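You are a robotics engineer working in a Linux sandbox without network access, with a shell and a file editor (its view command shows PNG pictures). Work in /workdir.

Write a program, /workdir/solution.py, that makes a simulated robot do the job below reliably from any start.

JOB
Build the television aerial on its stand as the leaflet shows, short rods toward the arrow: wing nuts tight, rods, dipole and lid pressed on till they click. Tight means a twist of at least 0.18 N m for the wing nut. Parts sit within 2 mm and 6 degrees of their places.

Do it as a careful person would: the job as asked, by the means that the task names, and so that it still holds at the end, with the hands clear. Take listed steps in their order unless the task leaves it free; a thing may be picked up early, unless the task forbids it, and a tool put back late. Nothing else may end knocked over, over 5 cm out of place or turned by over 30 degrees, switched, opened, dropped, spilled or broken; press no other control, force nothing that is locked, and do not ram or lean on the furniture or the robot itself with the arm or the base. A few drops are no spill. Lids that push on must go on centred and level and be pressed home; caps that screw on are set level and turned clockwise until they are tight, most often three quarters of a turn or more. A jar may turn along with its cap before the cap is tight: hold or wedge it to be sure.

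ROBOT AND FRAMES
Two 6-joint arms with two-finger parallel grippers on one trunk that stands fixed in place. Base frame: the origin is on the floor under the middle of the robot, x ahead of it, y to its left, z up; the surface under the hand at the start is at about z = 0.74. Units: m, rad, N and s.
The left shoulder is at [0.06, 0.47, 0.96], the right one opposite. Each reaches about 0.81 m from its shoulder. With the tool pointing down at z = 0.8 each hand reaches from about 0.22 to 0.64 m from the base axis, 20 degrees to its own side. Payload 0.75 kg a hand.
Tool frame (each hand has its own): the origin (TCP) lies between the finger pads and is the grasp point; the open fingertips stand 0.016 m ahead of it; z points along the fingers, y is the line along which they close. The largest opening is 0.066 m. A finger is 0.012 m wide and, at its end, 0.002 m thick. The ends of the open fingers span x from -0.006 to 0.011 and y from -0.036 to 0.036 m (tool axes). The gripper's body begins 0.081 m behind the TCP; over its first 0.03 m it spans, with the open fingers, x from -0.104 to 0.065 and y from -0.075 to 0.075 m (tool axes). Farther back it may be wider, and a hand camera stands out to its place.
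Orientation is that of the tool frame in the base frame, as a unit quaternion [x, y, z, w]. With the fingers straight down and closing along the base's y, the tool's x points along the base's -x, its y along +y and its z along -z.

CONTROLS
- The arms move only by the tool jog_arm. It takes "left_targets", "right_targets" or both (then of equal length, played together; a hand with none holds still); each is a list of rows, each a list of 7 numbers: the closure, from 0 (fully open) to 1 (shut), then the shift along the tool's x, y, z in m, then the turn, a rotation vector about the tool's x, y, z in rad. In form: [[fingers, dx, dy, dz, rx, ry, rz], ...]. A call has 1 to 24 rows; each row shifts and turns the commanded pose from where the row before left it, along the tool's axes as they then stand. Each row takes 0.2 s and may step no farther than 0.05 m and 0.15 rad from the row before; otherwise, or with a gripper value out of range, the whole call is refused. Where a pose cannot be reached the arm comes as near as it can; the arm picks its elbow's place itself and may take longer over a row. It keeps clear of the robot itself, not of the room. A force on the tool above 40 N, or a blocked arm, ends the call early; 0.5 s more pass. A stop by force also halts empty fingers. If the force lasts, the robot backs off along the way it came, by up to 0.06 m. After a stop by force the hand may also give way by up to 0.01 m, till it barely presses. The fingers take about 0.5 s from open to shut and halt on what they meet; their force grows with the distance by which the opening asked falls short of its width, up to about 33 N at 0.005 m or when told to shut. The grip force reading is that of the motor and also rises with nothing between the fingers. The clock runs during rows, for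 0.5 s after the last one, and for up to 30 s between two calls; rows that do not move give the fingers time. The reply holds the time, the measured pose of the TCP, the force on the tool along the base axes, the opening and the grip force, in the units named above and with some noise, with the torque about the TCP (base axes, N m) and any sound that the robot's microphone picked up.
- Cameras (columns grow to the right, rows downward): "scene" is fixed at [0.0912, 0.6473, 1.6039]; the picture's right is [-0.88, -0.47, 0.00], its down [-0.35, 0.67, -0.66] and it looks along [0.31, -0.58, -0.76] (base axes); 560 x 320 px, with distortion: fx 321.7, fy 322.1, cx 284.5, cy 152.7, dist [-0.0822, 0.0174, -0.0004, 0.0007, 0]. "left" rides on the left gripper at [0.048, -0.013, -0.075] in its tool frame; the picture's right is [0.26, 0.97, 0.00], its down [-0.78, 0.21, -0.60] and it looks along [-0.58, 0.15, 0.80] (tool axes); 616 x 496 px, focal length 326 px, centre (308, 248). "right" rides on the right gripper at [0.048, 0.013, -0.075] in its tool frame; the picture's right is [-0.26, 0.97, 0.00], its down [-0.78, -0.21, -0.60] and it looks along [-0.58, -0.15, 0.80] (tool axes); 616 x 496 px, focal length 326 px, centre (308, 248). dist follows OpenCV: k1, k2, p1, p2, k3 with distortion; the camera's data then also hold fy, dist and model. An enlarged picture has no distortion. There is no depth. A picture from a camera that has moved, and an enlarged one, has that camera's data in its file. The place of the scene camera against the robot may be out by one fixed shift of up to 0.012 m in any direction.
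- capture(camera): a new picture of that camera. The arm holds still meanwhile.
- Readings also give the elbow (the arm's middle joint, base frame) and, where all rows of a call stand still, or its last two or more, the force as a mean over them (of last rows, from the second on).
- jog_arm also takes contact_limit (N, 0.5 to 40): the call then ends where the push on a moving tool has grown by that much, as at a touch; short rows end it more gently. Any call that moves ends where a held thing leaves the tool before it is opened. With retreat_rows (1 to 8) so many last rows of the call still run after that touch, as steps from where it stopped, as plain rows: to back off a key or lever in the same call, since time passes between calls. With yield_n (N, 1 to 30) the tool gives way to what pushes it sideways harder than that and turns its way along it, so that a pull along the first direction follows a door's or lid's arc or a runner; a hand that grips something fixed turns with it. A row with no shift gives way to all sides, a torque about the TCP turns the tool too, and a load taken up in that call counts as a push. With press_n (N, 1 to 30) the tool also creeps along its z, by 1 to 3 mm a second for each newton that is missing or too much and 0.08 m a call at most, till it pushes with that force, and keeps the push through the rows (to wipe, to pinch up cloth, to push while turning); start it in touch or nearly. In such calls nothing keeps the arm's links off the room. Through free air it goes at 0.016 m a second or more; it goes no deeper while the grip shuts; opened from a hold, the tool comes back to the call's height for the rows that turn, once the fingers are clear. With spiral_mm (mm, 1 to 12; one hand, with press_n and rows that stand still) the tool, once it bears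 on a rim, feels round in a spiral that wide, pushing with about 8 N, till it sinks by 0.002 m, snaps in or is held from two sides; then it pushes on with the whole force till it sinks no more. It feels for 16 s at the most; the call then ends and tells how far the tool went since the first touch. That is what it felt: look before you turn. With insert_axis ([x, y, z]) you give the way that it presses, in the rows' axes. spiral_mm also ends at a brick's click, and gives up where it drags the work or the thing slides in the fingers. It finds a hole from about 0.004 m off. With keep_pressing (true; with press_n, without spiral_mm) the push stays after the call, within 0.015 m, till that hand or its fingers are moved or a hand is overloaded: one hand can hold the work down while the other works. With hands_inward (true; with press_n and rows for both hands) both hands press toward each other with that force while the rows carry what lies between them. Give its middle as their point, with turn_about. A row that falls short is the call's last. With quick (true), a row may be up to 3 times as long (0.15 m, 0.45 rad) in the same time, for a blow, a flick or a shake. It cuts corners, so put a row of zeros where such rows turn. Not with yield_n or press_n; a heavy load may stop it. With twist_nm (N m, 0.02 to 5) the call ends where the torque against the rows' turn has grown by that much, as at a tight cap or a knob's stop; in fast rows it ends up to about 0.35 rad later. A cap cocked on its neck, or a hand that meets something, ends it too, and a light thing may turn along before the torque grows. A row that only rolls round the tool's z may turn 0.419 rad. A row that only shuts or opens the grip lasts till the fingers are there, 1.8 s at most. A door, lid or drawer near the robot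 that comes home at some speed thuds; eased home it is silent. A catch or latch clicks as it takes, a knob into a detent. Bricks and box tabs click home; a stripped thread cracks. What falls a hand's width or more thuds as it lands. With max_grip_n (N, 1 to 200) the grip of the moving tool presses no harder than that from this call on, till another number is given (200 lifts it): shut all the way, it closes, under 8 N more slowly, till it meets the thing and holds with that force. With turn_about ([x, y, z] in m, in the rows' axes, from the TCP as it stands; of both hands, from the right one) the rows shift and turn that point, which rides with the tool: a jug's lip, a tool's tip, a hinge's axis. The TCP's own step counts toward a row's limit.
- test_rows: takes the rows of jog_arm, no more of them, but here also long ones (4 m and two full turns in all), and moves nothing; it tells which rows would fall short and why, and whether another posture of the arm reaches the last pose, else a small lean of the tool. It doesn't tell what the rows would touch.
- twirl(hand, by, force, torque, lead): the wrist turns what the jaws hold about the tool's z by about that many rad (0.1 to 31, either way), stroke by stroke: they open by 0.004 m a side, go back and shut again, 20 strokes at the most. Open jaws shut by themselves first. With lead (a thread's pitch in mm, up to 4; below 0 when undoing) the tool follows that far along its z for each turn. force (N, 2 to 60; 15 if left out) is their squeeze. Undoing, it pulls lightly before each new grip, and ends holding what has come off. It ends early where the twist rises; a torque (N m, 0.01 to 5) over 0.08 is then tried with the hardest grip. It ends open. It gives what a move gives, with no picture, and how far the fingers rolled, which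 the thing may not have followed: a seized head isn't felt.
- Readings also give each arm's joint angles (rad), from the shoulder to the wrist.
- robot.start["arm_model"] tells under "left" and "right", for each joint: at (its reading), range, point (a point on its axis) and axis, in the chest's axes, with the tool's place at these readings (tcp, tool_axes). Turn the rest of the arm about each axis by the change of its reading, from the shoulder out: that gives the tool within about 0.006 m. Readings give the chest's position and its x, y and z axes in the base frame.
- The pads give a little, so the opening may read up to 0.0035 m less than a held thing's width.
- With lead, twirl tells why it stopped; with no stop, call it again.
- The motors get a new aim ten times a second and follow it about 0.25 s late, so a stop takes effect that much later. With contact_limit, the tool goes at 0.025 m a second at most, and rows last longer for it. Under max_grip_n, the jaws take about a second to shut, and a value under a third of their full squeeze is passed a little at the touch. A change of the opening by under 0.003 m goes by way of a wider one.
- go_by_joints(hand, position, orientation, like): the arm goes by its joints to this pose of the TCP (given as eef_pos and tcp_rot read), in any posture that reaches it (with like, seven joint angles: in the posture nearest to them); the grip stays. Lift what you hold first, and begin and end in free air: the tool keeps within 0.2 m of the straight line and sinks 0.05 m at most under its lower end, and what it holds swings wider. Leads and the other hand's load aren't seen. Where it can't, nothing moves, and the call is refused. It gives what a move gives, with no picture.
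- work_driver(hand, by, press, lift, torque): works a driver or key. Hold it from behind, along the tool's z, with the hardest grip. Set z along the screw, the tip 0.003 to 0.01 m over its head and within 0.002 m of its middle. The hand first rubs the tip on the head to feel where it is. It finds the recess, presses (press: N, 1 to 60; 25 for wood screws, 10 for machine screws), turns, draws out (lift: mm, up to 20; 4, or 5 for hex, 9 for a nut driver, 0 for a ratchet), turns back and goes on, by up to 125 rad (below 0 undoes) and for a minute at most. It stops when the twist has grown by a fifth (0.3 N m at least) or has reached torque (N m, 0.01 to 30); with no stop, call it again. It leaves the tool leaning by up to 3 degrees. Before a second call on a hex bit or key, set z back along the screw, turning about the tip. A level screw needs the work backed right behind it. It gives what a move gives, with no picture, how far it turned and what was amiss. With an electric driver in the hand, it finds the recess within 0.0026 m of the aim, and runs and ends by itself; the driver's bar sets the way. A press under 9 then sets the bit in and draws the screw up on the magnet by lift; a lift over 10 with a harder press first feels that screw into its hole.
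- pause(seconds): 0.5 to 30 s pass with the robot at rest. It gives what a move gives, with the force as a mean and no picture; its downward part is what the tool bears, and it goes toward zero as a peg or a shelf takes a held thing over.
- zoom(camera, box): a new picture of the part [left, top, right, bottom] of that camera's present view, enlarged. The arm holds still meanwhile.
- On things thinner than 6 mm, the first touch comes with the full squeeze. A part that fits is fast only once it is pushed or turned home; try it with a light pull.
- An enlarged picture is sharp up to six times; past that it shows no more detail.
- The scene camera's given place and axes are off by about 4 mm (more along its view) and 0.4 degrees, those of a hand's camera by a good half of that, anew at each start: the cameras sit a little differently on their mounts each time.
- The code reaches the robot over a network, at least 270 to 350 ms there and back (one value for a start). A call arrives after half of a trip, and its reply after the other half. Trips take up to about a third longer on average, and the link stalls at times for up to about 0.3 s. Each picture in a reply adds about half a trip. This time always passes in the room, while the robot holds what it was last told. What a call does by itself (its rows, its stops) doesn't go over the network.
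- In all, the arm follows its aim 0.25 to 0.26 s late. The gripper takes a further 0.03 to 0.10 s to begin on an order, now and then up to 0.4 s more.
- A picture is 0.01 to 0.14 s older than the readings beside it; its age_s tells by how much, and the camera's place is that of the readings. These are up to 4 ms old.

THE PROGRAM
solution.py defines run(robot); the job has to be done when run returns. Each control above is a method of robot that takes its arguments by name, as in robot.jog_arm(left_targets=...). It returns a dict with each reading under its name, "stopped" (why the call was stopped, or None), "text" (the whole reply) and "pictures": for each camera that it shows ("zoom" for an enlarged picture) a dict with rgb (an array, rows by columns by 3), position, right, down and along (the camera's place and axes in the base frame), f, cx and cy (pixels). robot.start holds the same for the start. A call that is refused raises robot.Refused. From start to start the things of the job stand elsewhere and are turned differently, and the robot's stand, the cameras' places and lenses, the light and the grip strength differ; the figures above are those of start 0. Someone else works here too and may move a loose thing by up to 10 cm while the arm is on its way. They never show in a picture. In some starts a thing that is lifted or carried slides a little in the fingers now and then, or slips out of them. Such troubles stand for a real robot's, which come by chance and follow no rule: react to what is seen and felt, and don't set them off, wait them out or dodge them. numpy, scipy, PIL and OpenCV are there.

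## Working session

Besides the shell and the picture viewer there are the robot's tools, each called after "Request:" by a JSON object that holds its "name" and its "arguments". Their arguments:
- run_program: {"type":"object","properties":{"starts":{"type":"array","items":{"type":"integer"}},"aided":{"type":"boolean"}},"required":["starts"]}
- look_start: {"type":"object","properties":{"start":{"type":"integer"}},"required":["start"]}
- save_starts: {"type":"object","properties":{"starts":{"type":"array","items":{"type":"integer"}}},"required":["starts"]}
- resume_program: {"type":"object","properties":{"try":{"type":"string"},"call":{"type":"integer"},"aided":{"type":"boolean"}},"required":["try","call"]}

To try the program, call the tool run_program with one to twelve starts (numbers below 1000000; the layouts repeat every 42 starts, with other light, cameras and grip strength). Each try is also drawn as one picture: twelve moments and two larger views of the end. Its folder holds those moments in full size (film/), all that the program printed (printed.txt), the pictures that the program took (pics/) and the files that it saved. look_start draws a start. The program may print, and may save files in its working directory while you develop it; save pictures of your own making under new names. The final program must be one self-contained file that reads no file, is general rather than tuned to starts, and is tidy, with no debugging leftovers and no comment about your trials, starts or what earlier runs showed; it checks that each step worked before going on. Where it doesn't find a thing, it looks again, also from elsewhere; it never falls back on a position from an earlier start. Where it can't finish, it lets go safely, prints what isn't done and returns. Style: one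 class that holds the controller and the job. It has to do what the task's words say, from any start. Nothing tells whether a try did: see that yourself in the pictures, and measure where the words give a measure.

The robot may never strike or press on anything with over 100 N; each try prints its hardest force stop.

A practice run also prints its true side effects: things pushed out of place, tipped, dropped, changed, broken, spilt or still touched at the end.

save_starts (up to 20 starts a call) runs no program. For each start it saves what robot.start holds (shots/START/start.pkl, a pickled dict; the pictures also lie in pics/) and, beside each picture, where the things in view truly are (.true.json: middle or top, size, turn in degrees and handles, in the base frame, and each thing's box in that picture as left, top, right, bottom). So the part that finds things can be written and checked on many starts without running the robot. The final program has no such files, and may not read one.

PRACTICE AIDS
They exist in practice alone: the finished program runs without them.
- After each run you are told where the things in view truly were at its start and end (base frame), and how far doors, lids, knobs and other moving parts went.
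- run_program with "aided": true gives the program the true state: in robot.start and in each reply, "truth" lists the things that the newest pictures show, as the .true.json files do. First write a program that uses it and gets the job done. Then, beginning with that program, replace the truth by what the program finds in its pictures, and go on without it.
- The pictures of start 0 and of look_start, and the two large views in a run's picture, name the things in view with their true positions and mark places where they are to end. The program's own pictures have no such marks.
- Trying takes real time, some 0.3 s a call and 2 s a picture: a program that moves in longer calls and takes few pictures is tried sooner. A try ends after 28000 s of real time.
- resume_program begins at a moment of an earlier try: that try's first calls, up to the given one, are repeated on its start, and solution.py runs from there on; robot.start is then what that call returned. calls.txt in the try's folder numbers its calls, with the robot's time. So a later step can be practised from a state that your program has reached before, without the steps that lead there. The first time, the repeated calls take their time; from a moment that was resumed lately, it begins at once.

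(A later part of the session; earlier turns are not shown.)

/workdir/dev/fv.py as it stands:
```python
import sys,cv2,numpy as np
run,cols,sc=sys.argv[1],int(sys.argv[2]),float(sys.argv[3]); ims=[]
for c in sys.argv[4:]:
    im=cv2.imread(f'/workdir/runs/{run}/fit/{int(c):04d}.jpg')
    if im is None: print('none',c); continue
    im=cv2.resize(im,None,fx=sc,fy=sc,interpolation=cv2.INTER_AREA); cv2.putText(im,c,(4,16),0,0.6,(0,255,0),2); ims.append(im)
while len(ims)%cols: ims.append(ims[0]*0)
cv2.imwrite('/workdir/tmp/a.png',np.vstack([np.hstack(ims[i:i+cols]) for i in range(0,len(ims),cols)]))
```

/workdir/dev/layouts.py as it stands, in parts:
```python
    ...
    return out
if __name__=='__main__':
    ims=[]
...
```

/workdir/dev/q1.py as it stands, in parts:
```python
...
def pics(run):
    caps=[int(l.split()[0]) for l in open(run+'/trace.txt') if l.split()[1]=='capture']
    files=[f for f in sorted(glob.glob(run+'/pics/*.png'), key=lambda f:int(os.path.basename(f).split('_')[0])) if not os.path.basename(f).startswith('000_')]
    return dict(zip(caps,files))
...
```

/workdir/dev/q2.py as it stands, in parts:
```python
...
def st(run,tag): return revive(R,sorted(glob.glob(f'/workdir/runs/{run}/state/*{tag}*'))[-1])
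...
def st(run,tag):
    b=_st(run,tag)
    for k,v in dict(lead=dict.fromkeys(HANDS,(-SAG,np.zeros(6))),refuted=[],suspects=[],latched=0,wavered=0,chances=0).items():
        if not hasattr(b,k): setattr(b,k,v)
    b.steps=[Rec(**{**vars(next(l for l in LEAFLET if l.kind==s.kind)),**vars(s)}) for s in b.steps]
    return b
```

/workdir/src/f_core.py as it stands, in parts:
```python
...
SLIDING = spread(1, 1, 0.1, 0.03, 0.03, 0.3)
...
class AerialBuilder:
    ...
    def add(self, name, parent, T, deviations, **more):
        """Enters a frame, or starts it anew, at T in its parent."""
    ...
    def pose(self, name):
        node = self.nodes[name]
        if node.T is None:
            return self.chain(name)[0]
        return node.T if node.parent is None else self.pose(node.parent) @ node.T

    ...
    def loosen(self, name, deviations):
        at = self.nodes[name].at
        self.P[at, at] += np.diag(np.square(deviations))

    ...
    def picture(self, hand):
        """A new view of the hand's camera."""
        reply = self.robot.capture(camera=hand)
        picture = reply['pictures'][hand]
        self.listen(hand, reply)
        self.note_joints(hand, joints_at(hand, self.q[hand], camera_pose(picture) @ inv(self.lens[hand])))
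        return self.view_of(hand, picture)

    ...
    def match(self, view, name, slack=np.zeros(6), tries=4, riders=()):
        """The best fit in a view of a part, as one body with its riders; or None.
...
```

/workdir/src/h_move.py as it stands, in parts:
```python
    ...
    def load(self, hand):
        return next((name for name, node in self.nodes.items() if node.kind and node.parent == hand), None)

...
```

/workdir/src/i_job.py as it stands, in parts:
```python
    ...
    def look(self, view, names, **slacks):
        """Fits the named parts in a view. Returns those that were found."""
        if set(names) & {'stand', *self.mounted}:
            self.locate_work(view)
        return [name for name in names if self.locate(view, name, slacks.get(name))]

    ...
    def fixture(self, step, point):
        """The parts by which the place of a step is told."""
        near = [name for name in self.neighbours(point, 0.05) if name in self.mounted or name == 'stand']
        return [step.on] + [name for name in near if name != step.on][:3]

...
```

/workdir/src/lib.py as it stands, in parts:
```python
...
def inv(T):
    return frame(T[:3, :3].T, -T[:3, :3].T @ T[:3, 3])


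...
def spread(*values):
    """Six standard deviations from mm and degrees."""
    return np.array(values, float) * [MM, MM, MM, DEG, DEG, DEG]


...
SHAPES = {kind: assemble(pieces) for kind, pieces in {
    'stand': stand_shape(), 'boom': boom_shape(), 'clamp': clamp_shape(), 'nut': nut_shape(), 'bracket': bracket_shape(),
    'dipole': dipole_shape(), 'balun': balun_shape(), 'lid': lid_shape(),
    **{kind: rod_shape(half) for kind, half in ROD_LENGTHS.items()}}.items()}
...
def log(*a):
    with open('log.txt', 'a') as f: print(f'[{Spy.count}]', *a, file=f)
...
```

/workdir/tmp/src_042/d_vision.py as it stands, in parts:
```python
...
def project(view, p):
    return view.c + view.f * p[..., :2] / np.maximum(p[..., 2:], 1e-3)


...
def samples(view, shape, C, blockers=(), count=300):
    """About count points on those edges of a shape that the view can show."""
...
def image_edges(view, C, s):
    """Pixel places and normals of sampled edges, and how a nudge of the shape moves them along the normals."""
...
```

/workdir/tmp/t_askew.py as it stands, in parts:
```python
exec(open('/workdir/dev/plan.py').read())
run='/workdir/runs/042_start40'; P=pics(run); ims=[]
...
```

View /workdir/tmp/a.png

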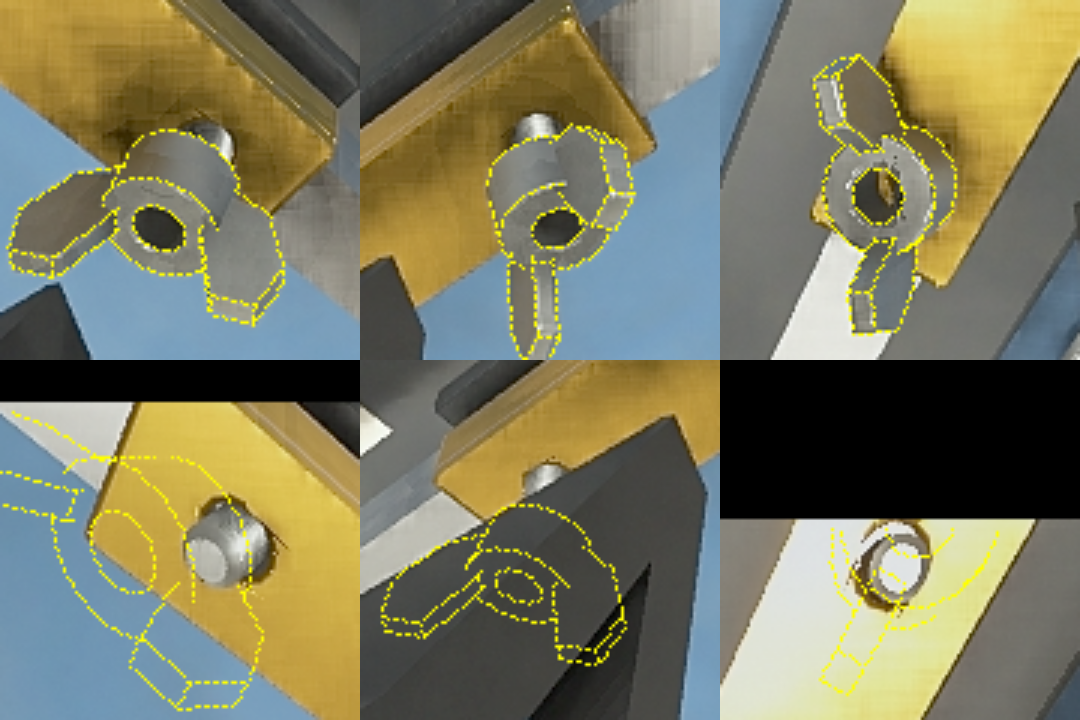

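```bash
cd /workdir; grep -hA1 "PLACED balun" runs/04[012]_start*/log.txt | grep -v '^--' | sed "s/.*'centre': /   /; s/, 'foot.*//" | paste - - | cut -c1-150; WW=150 bash dev/sg.sh 042_start33 795 851 "travel|vantages|spot|CHECK|settle|relaxed|lower|push|boom|dipole" | cut -c1-150; sed -n 51,80p src/c_parts.py; python3 dev/fv.py 042_start33 2 1.0 838 851 853
```

```text
[734] PLACED balun True [-0.3 -0.5  2.3  0.7 -1.  -0.1] False 0	   [0.505, 0.172, 0.87], 'yaw': 90.0, 'tilt': 0
[855] PLACED balun True [ 0.5 -0.8 -0.   0.7  0.1 -0.9] False 0	   [0.539, 0.141, 0.87], 'yaw': -94.0, 'tilt': 0
[723] PLACED balun True [ 1.2  0.4  0.4  3.1 -3.8  1.4] False 0	   [0.511, 0.185, 0.87], 'yaw': 90.0, 'tilt': 0
[570] PLACED balun True [-0.3  0.5 -1.8  3.5  4.1  1.8] False 0	   [0.501, 0.202, 0.87], 'yaw': -89.0, 'tilt': 0
[546] PLACED balun True [ 0.9 -0.6  1.5  0.9  2.2 -1.1] False 1	   [0.462, 0.05, 0.87], 'yaw': -90.0, 'tilt': 0
[736] PLACED balun True [ 0.7  1.3 -8.8 -1.7 -3.5  0.4] False 1	   [0.544, -0.048, 0.87], 'yaw': 90.0, 'tilt': 0
[835] PLACED balun True [-1.4 -0.2 -0.1  4.2  4.3  1.8] False 0	   [0.457, 0.25, 0.87], 'yaw': -90.0, 'tilt': 0
[535] PLACED balun True [ 2.2  0.6 -2.2 -0.5  1.  -0.3] False 0	   [0.467, 0.203, 0.87], 'yaw': -92.0, 'tilt': 0
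[786] PLACED balun True [ 0.4  1.  -4.5  1.6  2.4 -1.2] False 0	   [0.464, 0.119, 0.87], 'yaw': 102.0, 'tilt': 0
[694] PLACED balun True [ 0.5 -0.6  4.4  2.5  2.8  0.1] False 0	   [0.508, 0.055, 0.87], 'yaw': 90.0, 'tilt': 0
[651] PLACED balun True [ 0.8  0.3 -4.3  0.9  1.7  0.4] False 0	   [0.499, 0.218, 0.87], 'yaw': 91.0, 'tilt': 0
[588] PLACED balun True [-0.2  0.  -3.9  0.7  3.7 -0.4] False 0	   [0.524, 0.022, 0.87], 'yaw': 84.0, 'tilt': 0
[672] PLACED balun True [ 0.9  1.6  4.1 -1.9  1.  -0.5] False 0	   [0.517, -0.089, 0.87], 'yaw': -86.0, 'tilt': 0
[851] PLACED balun True [ 0.1 -0.7 -2.6  3.1 -0.5 -0.2] False 1	   [0.519, 0.054, 0.874], 'yaw': 88.0, 'tilt': 9
[761] PLACED balun True [-1.1  0.7 -0.   1.9  3.  -0.4] False 0	   [0.48, 0.176, 0.87], 'yaw': -91.0, 'tilt': 0
[628] PLACED balun True [-1.5 -0.1 -1.1  1.7  4.2  0.7] False 0	   [0.502, 0.214, 0.87], 'yaw': -90.0, 'tilt': 0
[604] PLACED balun True [-1.8 -0.2  0.5  3.7  3.8  1.7] False 0	   [0.515, 0.246, 0.87], 'yaw': 90.0, 'tilt': 0
[560] PLACED balun True [ 0.9 -0.6 -3.5 -0.6  1.6 -0.1] False 0	   [0.473, 0.177, 0.87], 'yaw': -89.0, 'tilt': 0
[625] PLACED balun True [ 1.7  1.1 -5.1 -0.2  1.  -0.2] False 0	   [0.495, 0.211, 0.87], 'yaw': 91.0, 'tilt': 0
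[616] PLACED balun True [-0.7 -0.5  0.5  1.1  0.4  0.9] False 0	   [0.502, 0.215, 0.87], 'yaw': -90.0, 'tilt': 0
[913] PLACED balun True [-0.2 -0.5 -0.2  0.2 -1.2 -0.4] False 0	   [0.479, 0.06, 0.87], 'yaw': 89.0, 'tilt': 0
[635] PLACED balun True [ 2.7  4.1  1.9  1.  -3.   3.4] False 1	   [0.496, 0.039, 0.87], 'yaw': 99.0, 'tilt': 0
[797] WAY balun left 1.8 direct (0,0)
[803] fit balun ok score 0.67 odd 3.9 share 1.00 away [-0.5 -0.4 -4. 0.3 -0.3 -0.1]
[803] wide balun ok score 0.68 odd 1.2 share 1.00 away [-0.6 -0.5 -4.7 -3.2 -0.3 -0.1]
[803] likeness balun (0.67,0.7)
[803] take balun left change [-0.4 -0.3 -1. 0.1 -0.1 -0.1] opening 0.03 lean 24 False
[805] fit balun ok score 0.62 odd 1.3 share 1.00 away [-0.2 0.4 -0.2 -0.5 -0.1 -0.]
[805] wide balun ok score 0.61 odd 0.1 share 1.00 away [-0.2 0.4 -0.2 -1. -0.2 0.]
[808] grasp error [-0.6 0.4 0. -0.4 0.1 -0.1]
[809] gripped F [-2.1,4.2,0.7] w0.0141 tool [342.7 -10.2 772.3]
[811] wide balun ok score 0.57 odd 0.8 share 0.76 away [-0.2 0.9 0.8 4.2 3.9 -0.6]
[811] fit balun ok score 0.57 odd 3.6 share 0.76 away [-0.1 0.9 0.6 4.1 3.7 -0.6]
[811] wide balun ok score 0.57 odd 0.8 share 0.76 away [-0.2 0.9 0.8 4.2 3.9 -0.6]
[811] in hand 6 deeper 1.5
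[813] wide balun ok score 0.49 odd 0.4 share 0.74 away [0.3 0.1 0.5 -4.9 -1.1 0.1]
[813] fit balun ok score 0.48 odd 0.3 share 0.73 away [0. -0. 0.1 -0.1 -0.1 -0.1]
[813] wide balun ok score 0.49 odd 0.4 share 0.74 away [0.3 0.1 0.5 -4.9 -1.1 0.1]
[813] doubt [0.3 0.2 0.4 0.4 0.4 0.2]
[816] wide balun ok score 0.57 odd 7.0 share 0.69 away [0. 0.2 2. 1.3 0.9 0.1]
[816] fit balun ok score 0.50 odd 1.3 share 0.73 away [-0. -0.1 0.2 -0.4 0.1 -0.]
[816] wide balun ok score 0.57 odd 7.0 share 0.69 away [0. 0.2 2. 1.3 0.9 0.1]
[816] doubt [0.2 0.2 0.3 0.4 0.5 0.3] lean 29 room 0.0030 in hand [0. 1.2 2.8 5.4 4.4 -0.6]
[816] in hand 7 deeper 3.8
[823] PECK balun [0. 0.] [-1.4 -0.7 8.2 1.3 0.9 -0.4] False 0.0
[827] wide balun ok score 0.57 odd 0.9 share 0.69 away [0.1 0.1 0.8 0.6 0.1 0.1]
[827] fit balun ok score 0.57 odd 2.0 share 0.69 away [0. 0.1 0.6 0.6 0.1 0.]
[827] wide balun ok score 0.57 odd 0.9 share 0.69 away [0.1 0.1 0.8 0.6 0.1 0.1]
[827] in hand 7 deeper 4.3
[834] PECK balun [0. 0.] [-3.2 -2.1 9.2 -0.2 0.1 -0.4] False 0.0
[838] wide balun ok score 0.57 odd 1.4 share 0.68 away [0.3 0.1 0.8 0.3 -0.8 0.5]
[838] fit balun ok score 0.54 odd 2.1 share 0.68 away [0.2 0. 0.3 -0.1 -0.6 0.4]
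[838] wide balun ok score 0.57 odd 1.4 share 0.68 away [0.3 0.1 0.8 0.3 -0.8 0.5]
[838] in hand 7 deeper 4.5
[843]  ['heard: pop']
[845] PECK balun [0. -1.2] [-0.6 -3.6 5.9 -0.2 -2.2 -0.2] False 4.1
[846] TRUTH {'balun board',[0.52,0.051,0.874],89.0,8
[851] fit balun ok score 0.71 odd 4.8 share 0.23 away [0.1 -0.8 -2.6 3.1 -0.6 -0.3]
[851] wide balun ok score 0.81 odd 0.7 share 0.24 away [-0.4 -1.3 -4.3 2.5 0.5 -0.5]
[851] fit balun ok score 0.71 odd 4.8 share 0.26 away [0.1 -0.8 -2.6 3.1 -0.5 -0.2]
[851] PLACED balun True [0.1 -0.7 -2.6 3.1 -0.5 -0.2] False 1
[851] TRUTH {'balun board',[0.519,0.054,0.874],88.0,9
def dipole_shape():
    pieces = (box(-22.3, 22.3, -27, 27, 14.8, 22, 2.7) + box(-18.5, 18.5, -23.5, 23.5, 22, 28) + legs(20, 14.8)
              + outline([(14.5, 19.5, 28), (-14.5, 19.5, 28), (-14.5, -19.5, 28), (14.5, -19.5, 28)]))
    for s in (-1, 1):
        bow = [(16.45 * np.cos(a), s * (108 + 16.45 * np.sin(a)), 17.25) for a in np.linspace(0, np.pi, 5)]
        path = [(16.45, s * 27, 17.25)] + bow + [(-16.45, s * 27, 17.25)]
        for a, b in zip(path, path[1:]):
            pieces += tube(a, b, 2.85, ends=(0, 0), vague=0.6)
    return pieces


def balun_shape():
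    return box(-14, 14, -19, 19, 0, 1.3) + box(-8, 8, -10.6, 10.6, -2, 20, 3.4) + ring((0, 14.2, 1.5), 3) + ring((0, -14.2, 1.5), 3)


def lid_shape():
    return box(-22, 22, -27, 27, 0, 24, 1) + outline([(x, y, 0) for x, y in ((19, 24), (-19, 24), (-19, -24), (19, -24))], (0, 0, -1))


def finger_shape(s, apart=0.0):
    """A finger in the tool's frame, on side s and that many mm from the middle."""
    tip, root, knuckle, carrier = [(x0, x1, s * (apart + y0), s * (apart + y1), z) for x0, x1, y0, y1, z in (
        (-1.5, 8.6, 0.2, 1.7, 15.7), (-17.5, 17.5, 4.5, 22.2, -30), (-27, 28, 6.4, 25, -42), (-33, 29, 8.3, 25, -62))]
    return loft(tip, root) + loft(root, knuckle, w=0) + loft(knuckle, carrier, w=0)


STEPS = ((-4.5, 25), (19.5, 59), (43.4, 93))
ROD_LENGTHS = {'reflector': 139, 'red': 84, 'yellow': 74, 'green': 64}
SHAPES = {kind: assemble(pieces) for kind, pieces in {
    'stand': stand_shape(), 'boom': boom_shape(), 'clamp': clamp_shape(), 'nut': nut_shape(), 'bracket': bracket_shape(),
none 853[ WARN:0@0.013] global loadsave.cpp:275 findDecoder imread_('/workdir/runs/042_start33/fit/0853.jpg'): can't open/read file: check file path/integrity
```

View /workdir/tmp/a.png

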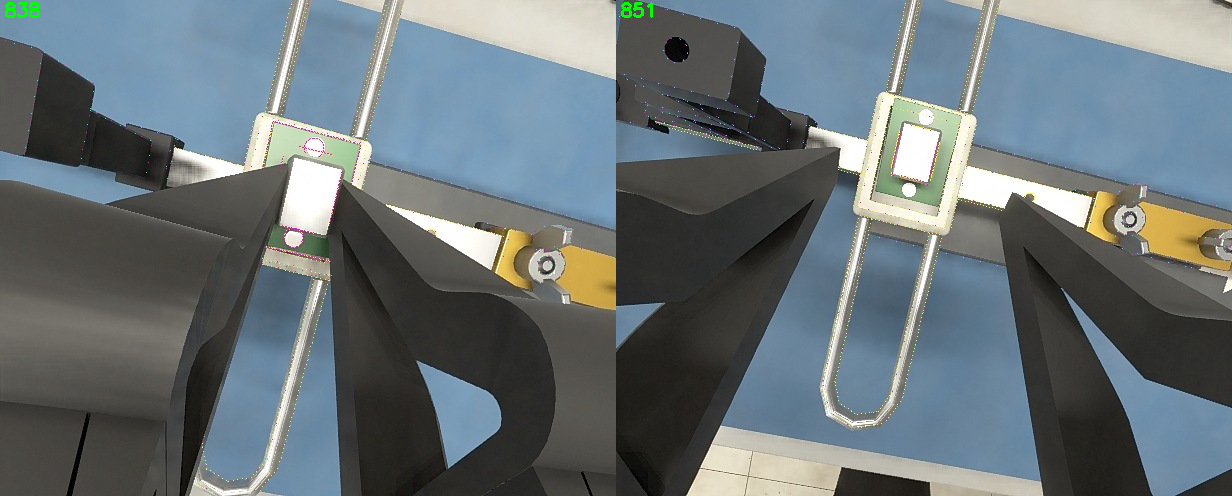

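```bash
cd /workdir/tmp; cat > t_bal.py <<'E'
exec(open('/workdir/dev/plan.py').read())
def cases():
  for run in sorted(glob.glob('/workdir/runs/04[12]_start*')):
    P=None
    for l in open(run+'/log.txt'):
        m=_re.match(r'\[(\d+)\] PLACED balun',l)
        if not m: continue
        n=int(m[1]); P=P or pics(run)
        try: b=st(os.path.basename(run),f'{n-1:04d}_set balun')
        except IndexError: continue
        f=P[n]; hand=f.split('_')[-1][:-4]; pic=load(f)
        b.robot=Rec(start=b.robot.start, capture=lambda camera: dict(pictures={camera:pic}, text=''))
        view=b.picture(hand); step=b.step(); seat=b.nodes['balun'].seat
        b.loosen('stand', 2 * SLIDING); b.add('balun', step.on, seat, spread(1, 1, 2, 2, 2, 2)); b.look(view, b.fixture(step, b.pose('balun')[:3, 3]))
        yield run[-10:-8]+'/'+run[-2:],b,view,step,seat
AerialBuilder.trace_fit=lambda *a:None
if __name__=='__main__':
  ims=[]
  for tag,b,view,step,seat in cases():
    C=inv(b.pose(view.camera))@b.pose('balun'); u,v=project(view,C[:3,3]).astype(int)
    im=cv2.resize(np.pad(view.rgb[...,::-1].astype(np.uint8),((70,70),(70,70),(0,0)))[v:v+140,u:u+140],None,fx=2,fy=2,interpolation=cv2.INTER_CUBIC)
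    s=samples(view,SHAPES['balun'],C,[],200)
    for x,y in (image_edges(view,C,s)[0]-[u-70,v-70])*2+0.5:
        if 0<=x<280 and 0<=y<280: im[int(y),int(x)]=(255,0,255)
    cv2.putText(im,tag,(0,14),0,0.5,(0,255,255),2); ims.append(im)
  ims+= [ims[0]*0]*(-len(ims)%6)
  cv2.imwrite('a.png',np.vstack([np.hstack(ims[k:k+6]) for k in range(0,len(ims),6)]))
E
python3 t_bal.py; sed -n 1,216p ../src/d_vision.py | grep -n "def " 
```

```text
5:def make_view(picture):
10:def project(view, p):
14:def cached(count):
16:    def decorate(function):
19:        def lookup(view, argument):
30:def slopes(view, blur):
35:def hidden(eye, points, shape):
46:def edge_points(E, part, eye):
63:def samples(view, shape, C, blockers=(), count=300):
90:def overlapping(view, shape, C, bodies, margin=30):
98:def image_edges(view, C, s):
107:def crossings(view, uv, n, reach, blur):
123:def fit(view, shape, C, prior, cover, reach, blockers=()):
148:def direction_maps(view, shrink):
163:def slide(view, shape, C, cells, shrink, blockers=()):
180:def peaks(score, count):
185:def search(view, shape, prior, cover, blockers=(), tries=4, others=()):
```

View /workdir/tmp/a.png

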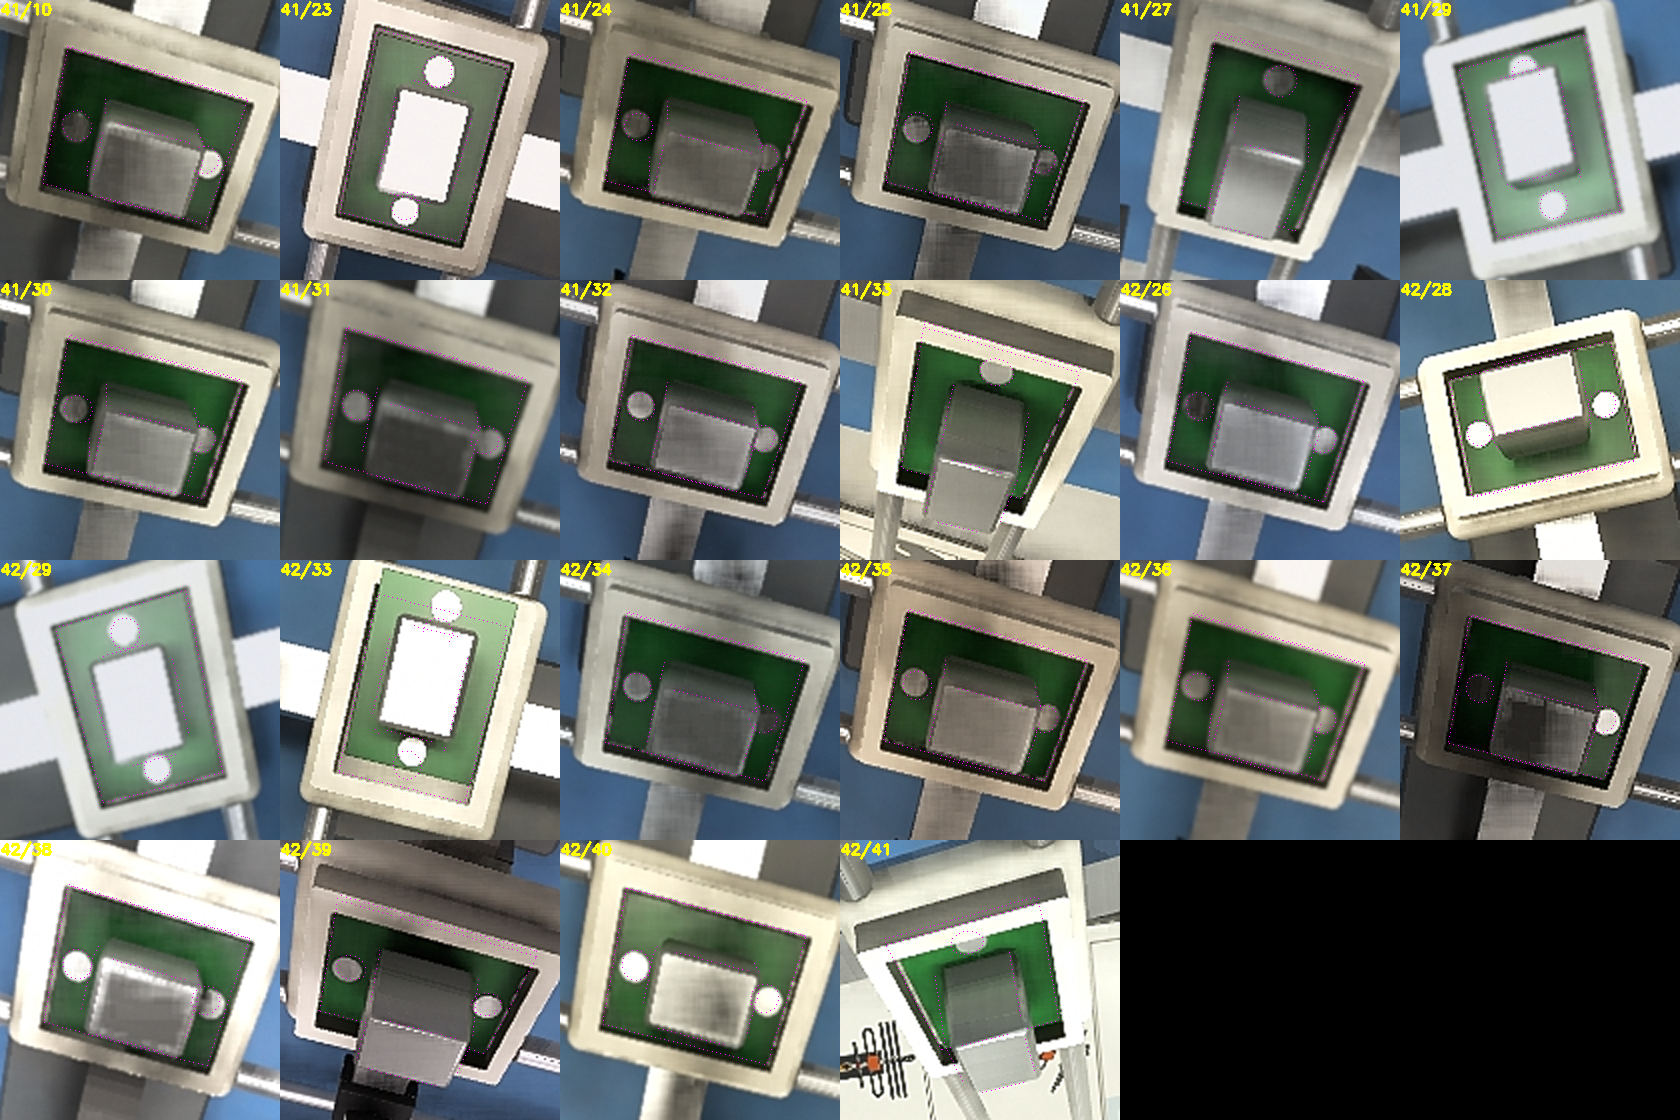

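```bash
cd /workdir; wc -l src/*.py; cat src/mk.sh; cat src/t12.py; cat tmp/t_bal.py; cat src/z_dev.py
```

```text
   218 src/a_base.py
   104 src/b_prim.py
    88 src/c_parts.py
   216 src/d_vision.py
   335 src/e_plan.py
   187 src/e_spot.py
   381 src/f_core.py
   178 src/g_plan.py
   135 src/h_move.py
   233 src/h_seek.py
   666 src/i_job.py
  2818 src/lib.py
    16 src/sheet.py
    53 src/t1.py
    11 src/t10.py
    14 src/t11.py
    17 src/t12.py
    29 src/t13.py
    26 src/t14.py
    27 src/t15.py
     7 src/t16.py
    12 src/t2.py
    27 src/t3.py
    12 src/t4.py
    13 src/t5.py
    46 src/t6.py
    46 src/t7.py
    31 src/t8.py
    17 src/t9.py
    69 src/tcommon.py
    77 src/z_dev.py
  6109 total
#!/bin/bash
cd /workdir/src; cat a_base.py b_prim.py c_parts.py d_vision.py $(ls e_*.py 2>/dev/null) f_core.py $(ls g_*.py h_*.py i_*.py 2>/dev/null) z_dev.py > lib.py; cat lib.py $1 > ../solution.py
def run(robot):
    b = begin(robot); Spy.limit = LIMIT
    try:
        if not b.layout():
            b.attempt(b.prepare); log('LAYOUT', b.lacking(), *[f'\n    {n} {brief(T)}' for n, (k, T) in b.layout().items()]); b.checkpoint('survey')
        while len(b.mounted) < min(len(b.steps), UPTO):
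            step = b.steps[len(b.mounted)]
            if not b.complete():
                log('GAVE UP', step.kind); print('GAVE UP', step.kind); b.placed = None
                if step.kind == 'boom': break
                for hand in HANDS: any(b.attempt(b.retire, hand) for _ in range(2))
                b.steps = b.steps[:len(b.mounted)] + [s for s in b.steps[len(b.mounted) + 1:] if s.on != step.kind]
        for hand in HANDS: b.attempt(b.retire, hand)
        print('mounted', len(b.mounted), 't', b.reply['time_s'])
    except BaseException:
        log(traceback.format_exc()); print(traceback.format_exc()[-100:], len(b.mounted))
LIMIT, UPTO, PATIENCE = 3400, 99, 6
exec(open('/workdir/dev/plan.py').read())
def cases():
  for run in sorted(glob.glob('/workdir/runs/04[12]_start*')):
    P=None
    for l in open(run+'/log.txt'):
        m=_re.match(r'\[(\d+)\] PLACED balun',l)
        if not m: continue
        n=int(m[1]); P=P or pics(run)
        try: b=st(os.path.basename(run),f'{n-1:04d}_set balun')
        except IndexError: continue
        f=P[n]; hand=f.split('_')[-1][:-4]; pic=load(f)
        b.robot=Rec(start=b.robot.start, capture=lambda camera: dict(pictures={camera:pic}, text=''))
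        view=b.picture(hand); step=b.step(); seat=b.nodes['balun'].seat
        b.loosen('stand', 2 * SLIDING); b.add('balun', step.on, seat, spread(1, 1, 2, 2, 2, 2)); b.look(view, b.fixture(step, b.pose('balun')[:3, 3]))
        yield run[-10:-8]+'/'+run[-2:],b,view,step,seat
AerialBuilder.trace_fit=lambda *a:None
if __name__=='__main__':
  ims=[]
  for tag,b,view,step,seat in cases():
    C=inv(b.pose(view.camera))@b.pose('balun'); u,v=project(view,C[:3,3]).astype(int)
    im=cv2.resize(np.pad(view.rgb[...,::-1].astype(np.uint8),((70,70),(70,70),(0,0)))[v:v+140,u:u+140],None,fx=2,fy=2,interpolation=cv2.INTER_CUBIC)
    s=samples(view,SHAPES['balun'],C,[],200)
    for x,y in (image_edges(view,C,s)[0]-[u-70,v-70])*2+0.5:
        if 0<=x<280 and 0<=y<280: im[int(y),int(x)]=(255,0,255)
    cv2.putText(im,tag,(0,14),0,0.5,(0,255,255),2); ims.append(im)
  ims+= [ims[0]*0]*(-len(ims)%6)
  cv2.imwrite('a.png',np.vstack([np.hstack(ims[k:k+6]) for k in range(0,len(ims),6)]))

# ================= development only
import pickle, os, json, time, sys, traceback
np.set_printoptions(precision=2, suppress=True, linewidth=200)
KINDS = {'aerial stand': 'stand', 'aerial boom': 'boom', 'boom clamp': 'clamp', 'reflector bracket': 'bracket', 'balun board': 'balun', 'wing nut': 'nut',
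         'folded dipole': 'dipole', 'dipole lid': 'lid', 'reflector rod': 'reflector', 'long director rod': 'red', 'medium director rod': 'yellow', 'short director rod': 'green'}
def log(*a):
    with open('log.txt', 'a') as f: print(f'[{Spy.count}]', *a, file=f)
def mm(x): return (np.array(x) / [MM, MM, MM, DEG, DEG, DEG]).round(1)
def brief(T): return f'{(T[:3,3]*1e3).round(1)} yaw {heading(T)/DEG:.1f} up {(T[:3,2]/DEG).round(1)[:2]}'
class Spy:
    count = 0; limit = 1e9
    def __init__(s, robot): s.r = robot; s.start = robot.start; s.Refused = robot.Refused
    def __getattr__(s, name):
        f = getattr(s.r, name)
        def g(**k):
            r = f(**k); Spy.count += 1
            if r.get('time_s', 0) > Spy.limit: raise SystemExit('time limit')
            extra = [l for l in r['text'].split('\n') if not l.startswith(('time_s', 'left_', 'right_', 'chest', 'truth', 'left joints', 'right joints', 'stops so far'))] if name not in ('capture', 'zoom') else [l for l in r['text'].split('\n') if 'heard' in l]
            if r.get('stopped') or extra: log('   reply', name, r.get('stopped'), [e for e in extra if e])
            with open('trace.txt', 'a') as t: print(Spy.count, name, {a: (len(v) if 'targets' in a else v) for a, v in k.items() if a not in ('like', 'position', 'orientation')}, r.get('time_s'), *[r.get(h + x) for h in HANDS if h in str(k) for x in ('_eef_pos', '_joint angles', '_force', '_ft_torque', '_gripper_width')], file=t)
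            if 'truth' in r: Spy.truth = r['truth']
            return r
        return g
def overlay(view, items):
    im = ((view.rgb[..., ::-1] / 255.) ** 0.7 * 255).astype(np.uint8).copy() if not hasattr(view, 'im') else view.im
    for shape, C, bl, col in items:
        s = samples(view, shape, C, bl, 500)
        if len(s.p):
            for x, y in np.rint(image_edges(view, C, s)[0]).astype(int): im[y, x] = col
    view.im = im
    return im
def trace_fit(self, view, name, found, good, wide, shape):
    if not hasattr(view, 'n'):
        view.n = Spy.count; os.makedirs('fit', exist_ok=True)
    if good or not name.startswith('nut'):
        C = found.C if found else inv(self.pose(view.camera)) @ self.pose(name.strip('+'))
        cv2.imwrite(f'fit/{view.n:04d}.jpg', overlay(view, [(shape, C, self.blockers(view, self.mounted if '+' in name else [name]), ((255, 0, 255) if wide else (255, 255, 0) if '+' in name else (0, 255, 255)) if good else (0, 0, 255))]), [1, 93])
    log('  wide' if wide else '  fit', name, 'none' if not found else f'{"ok" if good else "BAD"} score {found.score:.2f} odd {found.odd:.1f} share {found.share:.2f} away {mm(found.away)}')
AerialBuilder.trace_fit = trace_fit
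def checkpoint(self, tag):
    os.makedirs('state', exist_ok=True)
    d = {k: v for k, v in vars(self).items() if k != 'robot'}; d['_start'] = self.robot.start; d['_count'] = Spy.count
    pickle.dump(d, open(f'state/{Spy.count:04d}_{tag}.pkl', 'wb')); log('CHECKPOINT', tag, 't', self.reply['time_s'], 'cpu', round(time.process_time()), 'wall', time.strftime('%H:%M:%S'))
AerialBuilder.checkpoint = checkpoint
def revive(robot, path):
    d = pickle.load(open(path, 'rb')); b = AerialBuilder.__new__(AerialBuilder)
    spy = Spy(robot); spy.start = d.pop('_start'); Spy.count = d.pop('_count'); vars(b).update(d); b.robot = spy
    return b
def begin(robot):
    if robot.start.get('time_s', 1) > 0 or 'left_eef_pos' not in robot.start:
        paths = open('/workdir/src/resume.txt').read().strip().split('\n')
        gap = lambda p: abs(pickle.load(open(p, 'rb'))['reply']['time_s'] - robot.start.get('time_s', 0))
        return revive(robot, min(paths, key=gap))
    return AerialBuilder(Spy(robot))
def true_pose(t):
    kind = KINDS[t['name']]; c = SHAPES[kind].corners; mid = (c.min(0) + c.max(0)) / 2
    if kind == 'balun': mid[2] = 0.01
    return kind, frame(rz(t['yaw'] * DEG), t['centre']) @ shift(*-mid)
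def from_truth(self, things):
    n = {}
    for t in things:
        kind, T = true_pose(t); n[kind] = n.get(kind, 0) + 1
        self.add(f'{kind} {n[kind]}' if kind in ('nut', *ROD_LENGTHS) else kind, None, T, spread(1, 1, 0.5, 0.2, 0.2, 0.6), kind=kind)
def show_truth(self, hand, *kinds, above=0., fresh=False):
    if 'truth' not in self.robot.start: return
    r = self.robot.capture(camera='scene') if fresh else {'truth': Spy.truth}
    for t in ([] if 'truth' not in r else r['truth']['things'] if isinstance(r['truth'], dict) else r['truth']):
        if KINDS.get(t['name']) in kinds and t['centre'][2] > above: log('   TRUTH', {k: v for k, v in t.items() if k not in ('box', 'size')})

def state(b, hand, tag=''):
    r = b.reply
    log(tag, 'F', r[hand + '_force'], 'M', r[hand + '_ft_torque'], 'w', r[hand + '_gripper_width'], r[hand + '_gripper_force'], 'lag', ((b.q[hand] - b.aim[hand]) * 1e3).round(0), 'tool', (b.pose(hand)[:3, 3] * 1e3).round(1))

def dump_views(self, views):
    pickle.dump(dict(shots=[dict(rgb=v.rgb, f=v.f, c=v.c, hand=v.hand, q=v.q, width=v.width, close=v.close, truth=[]) for v in views], start=self.robot.start), open('survey.pkl', 'wb'))
AerialBuilder.dump_views = dump_views
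```

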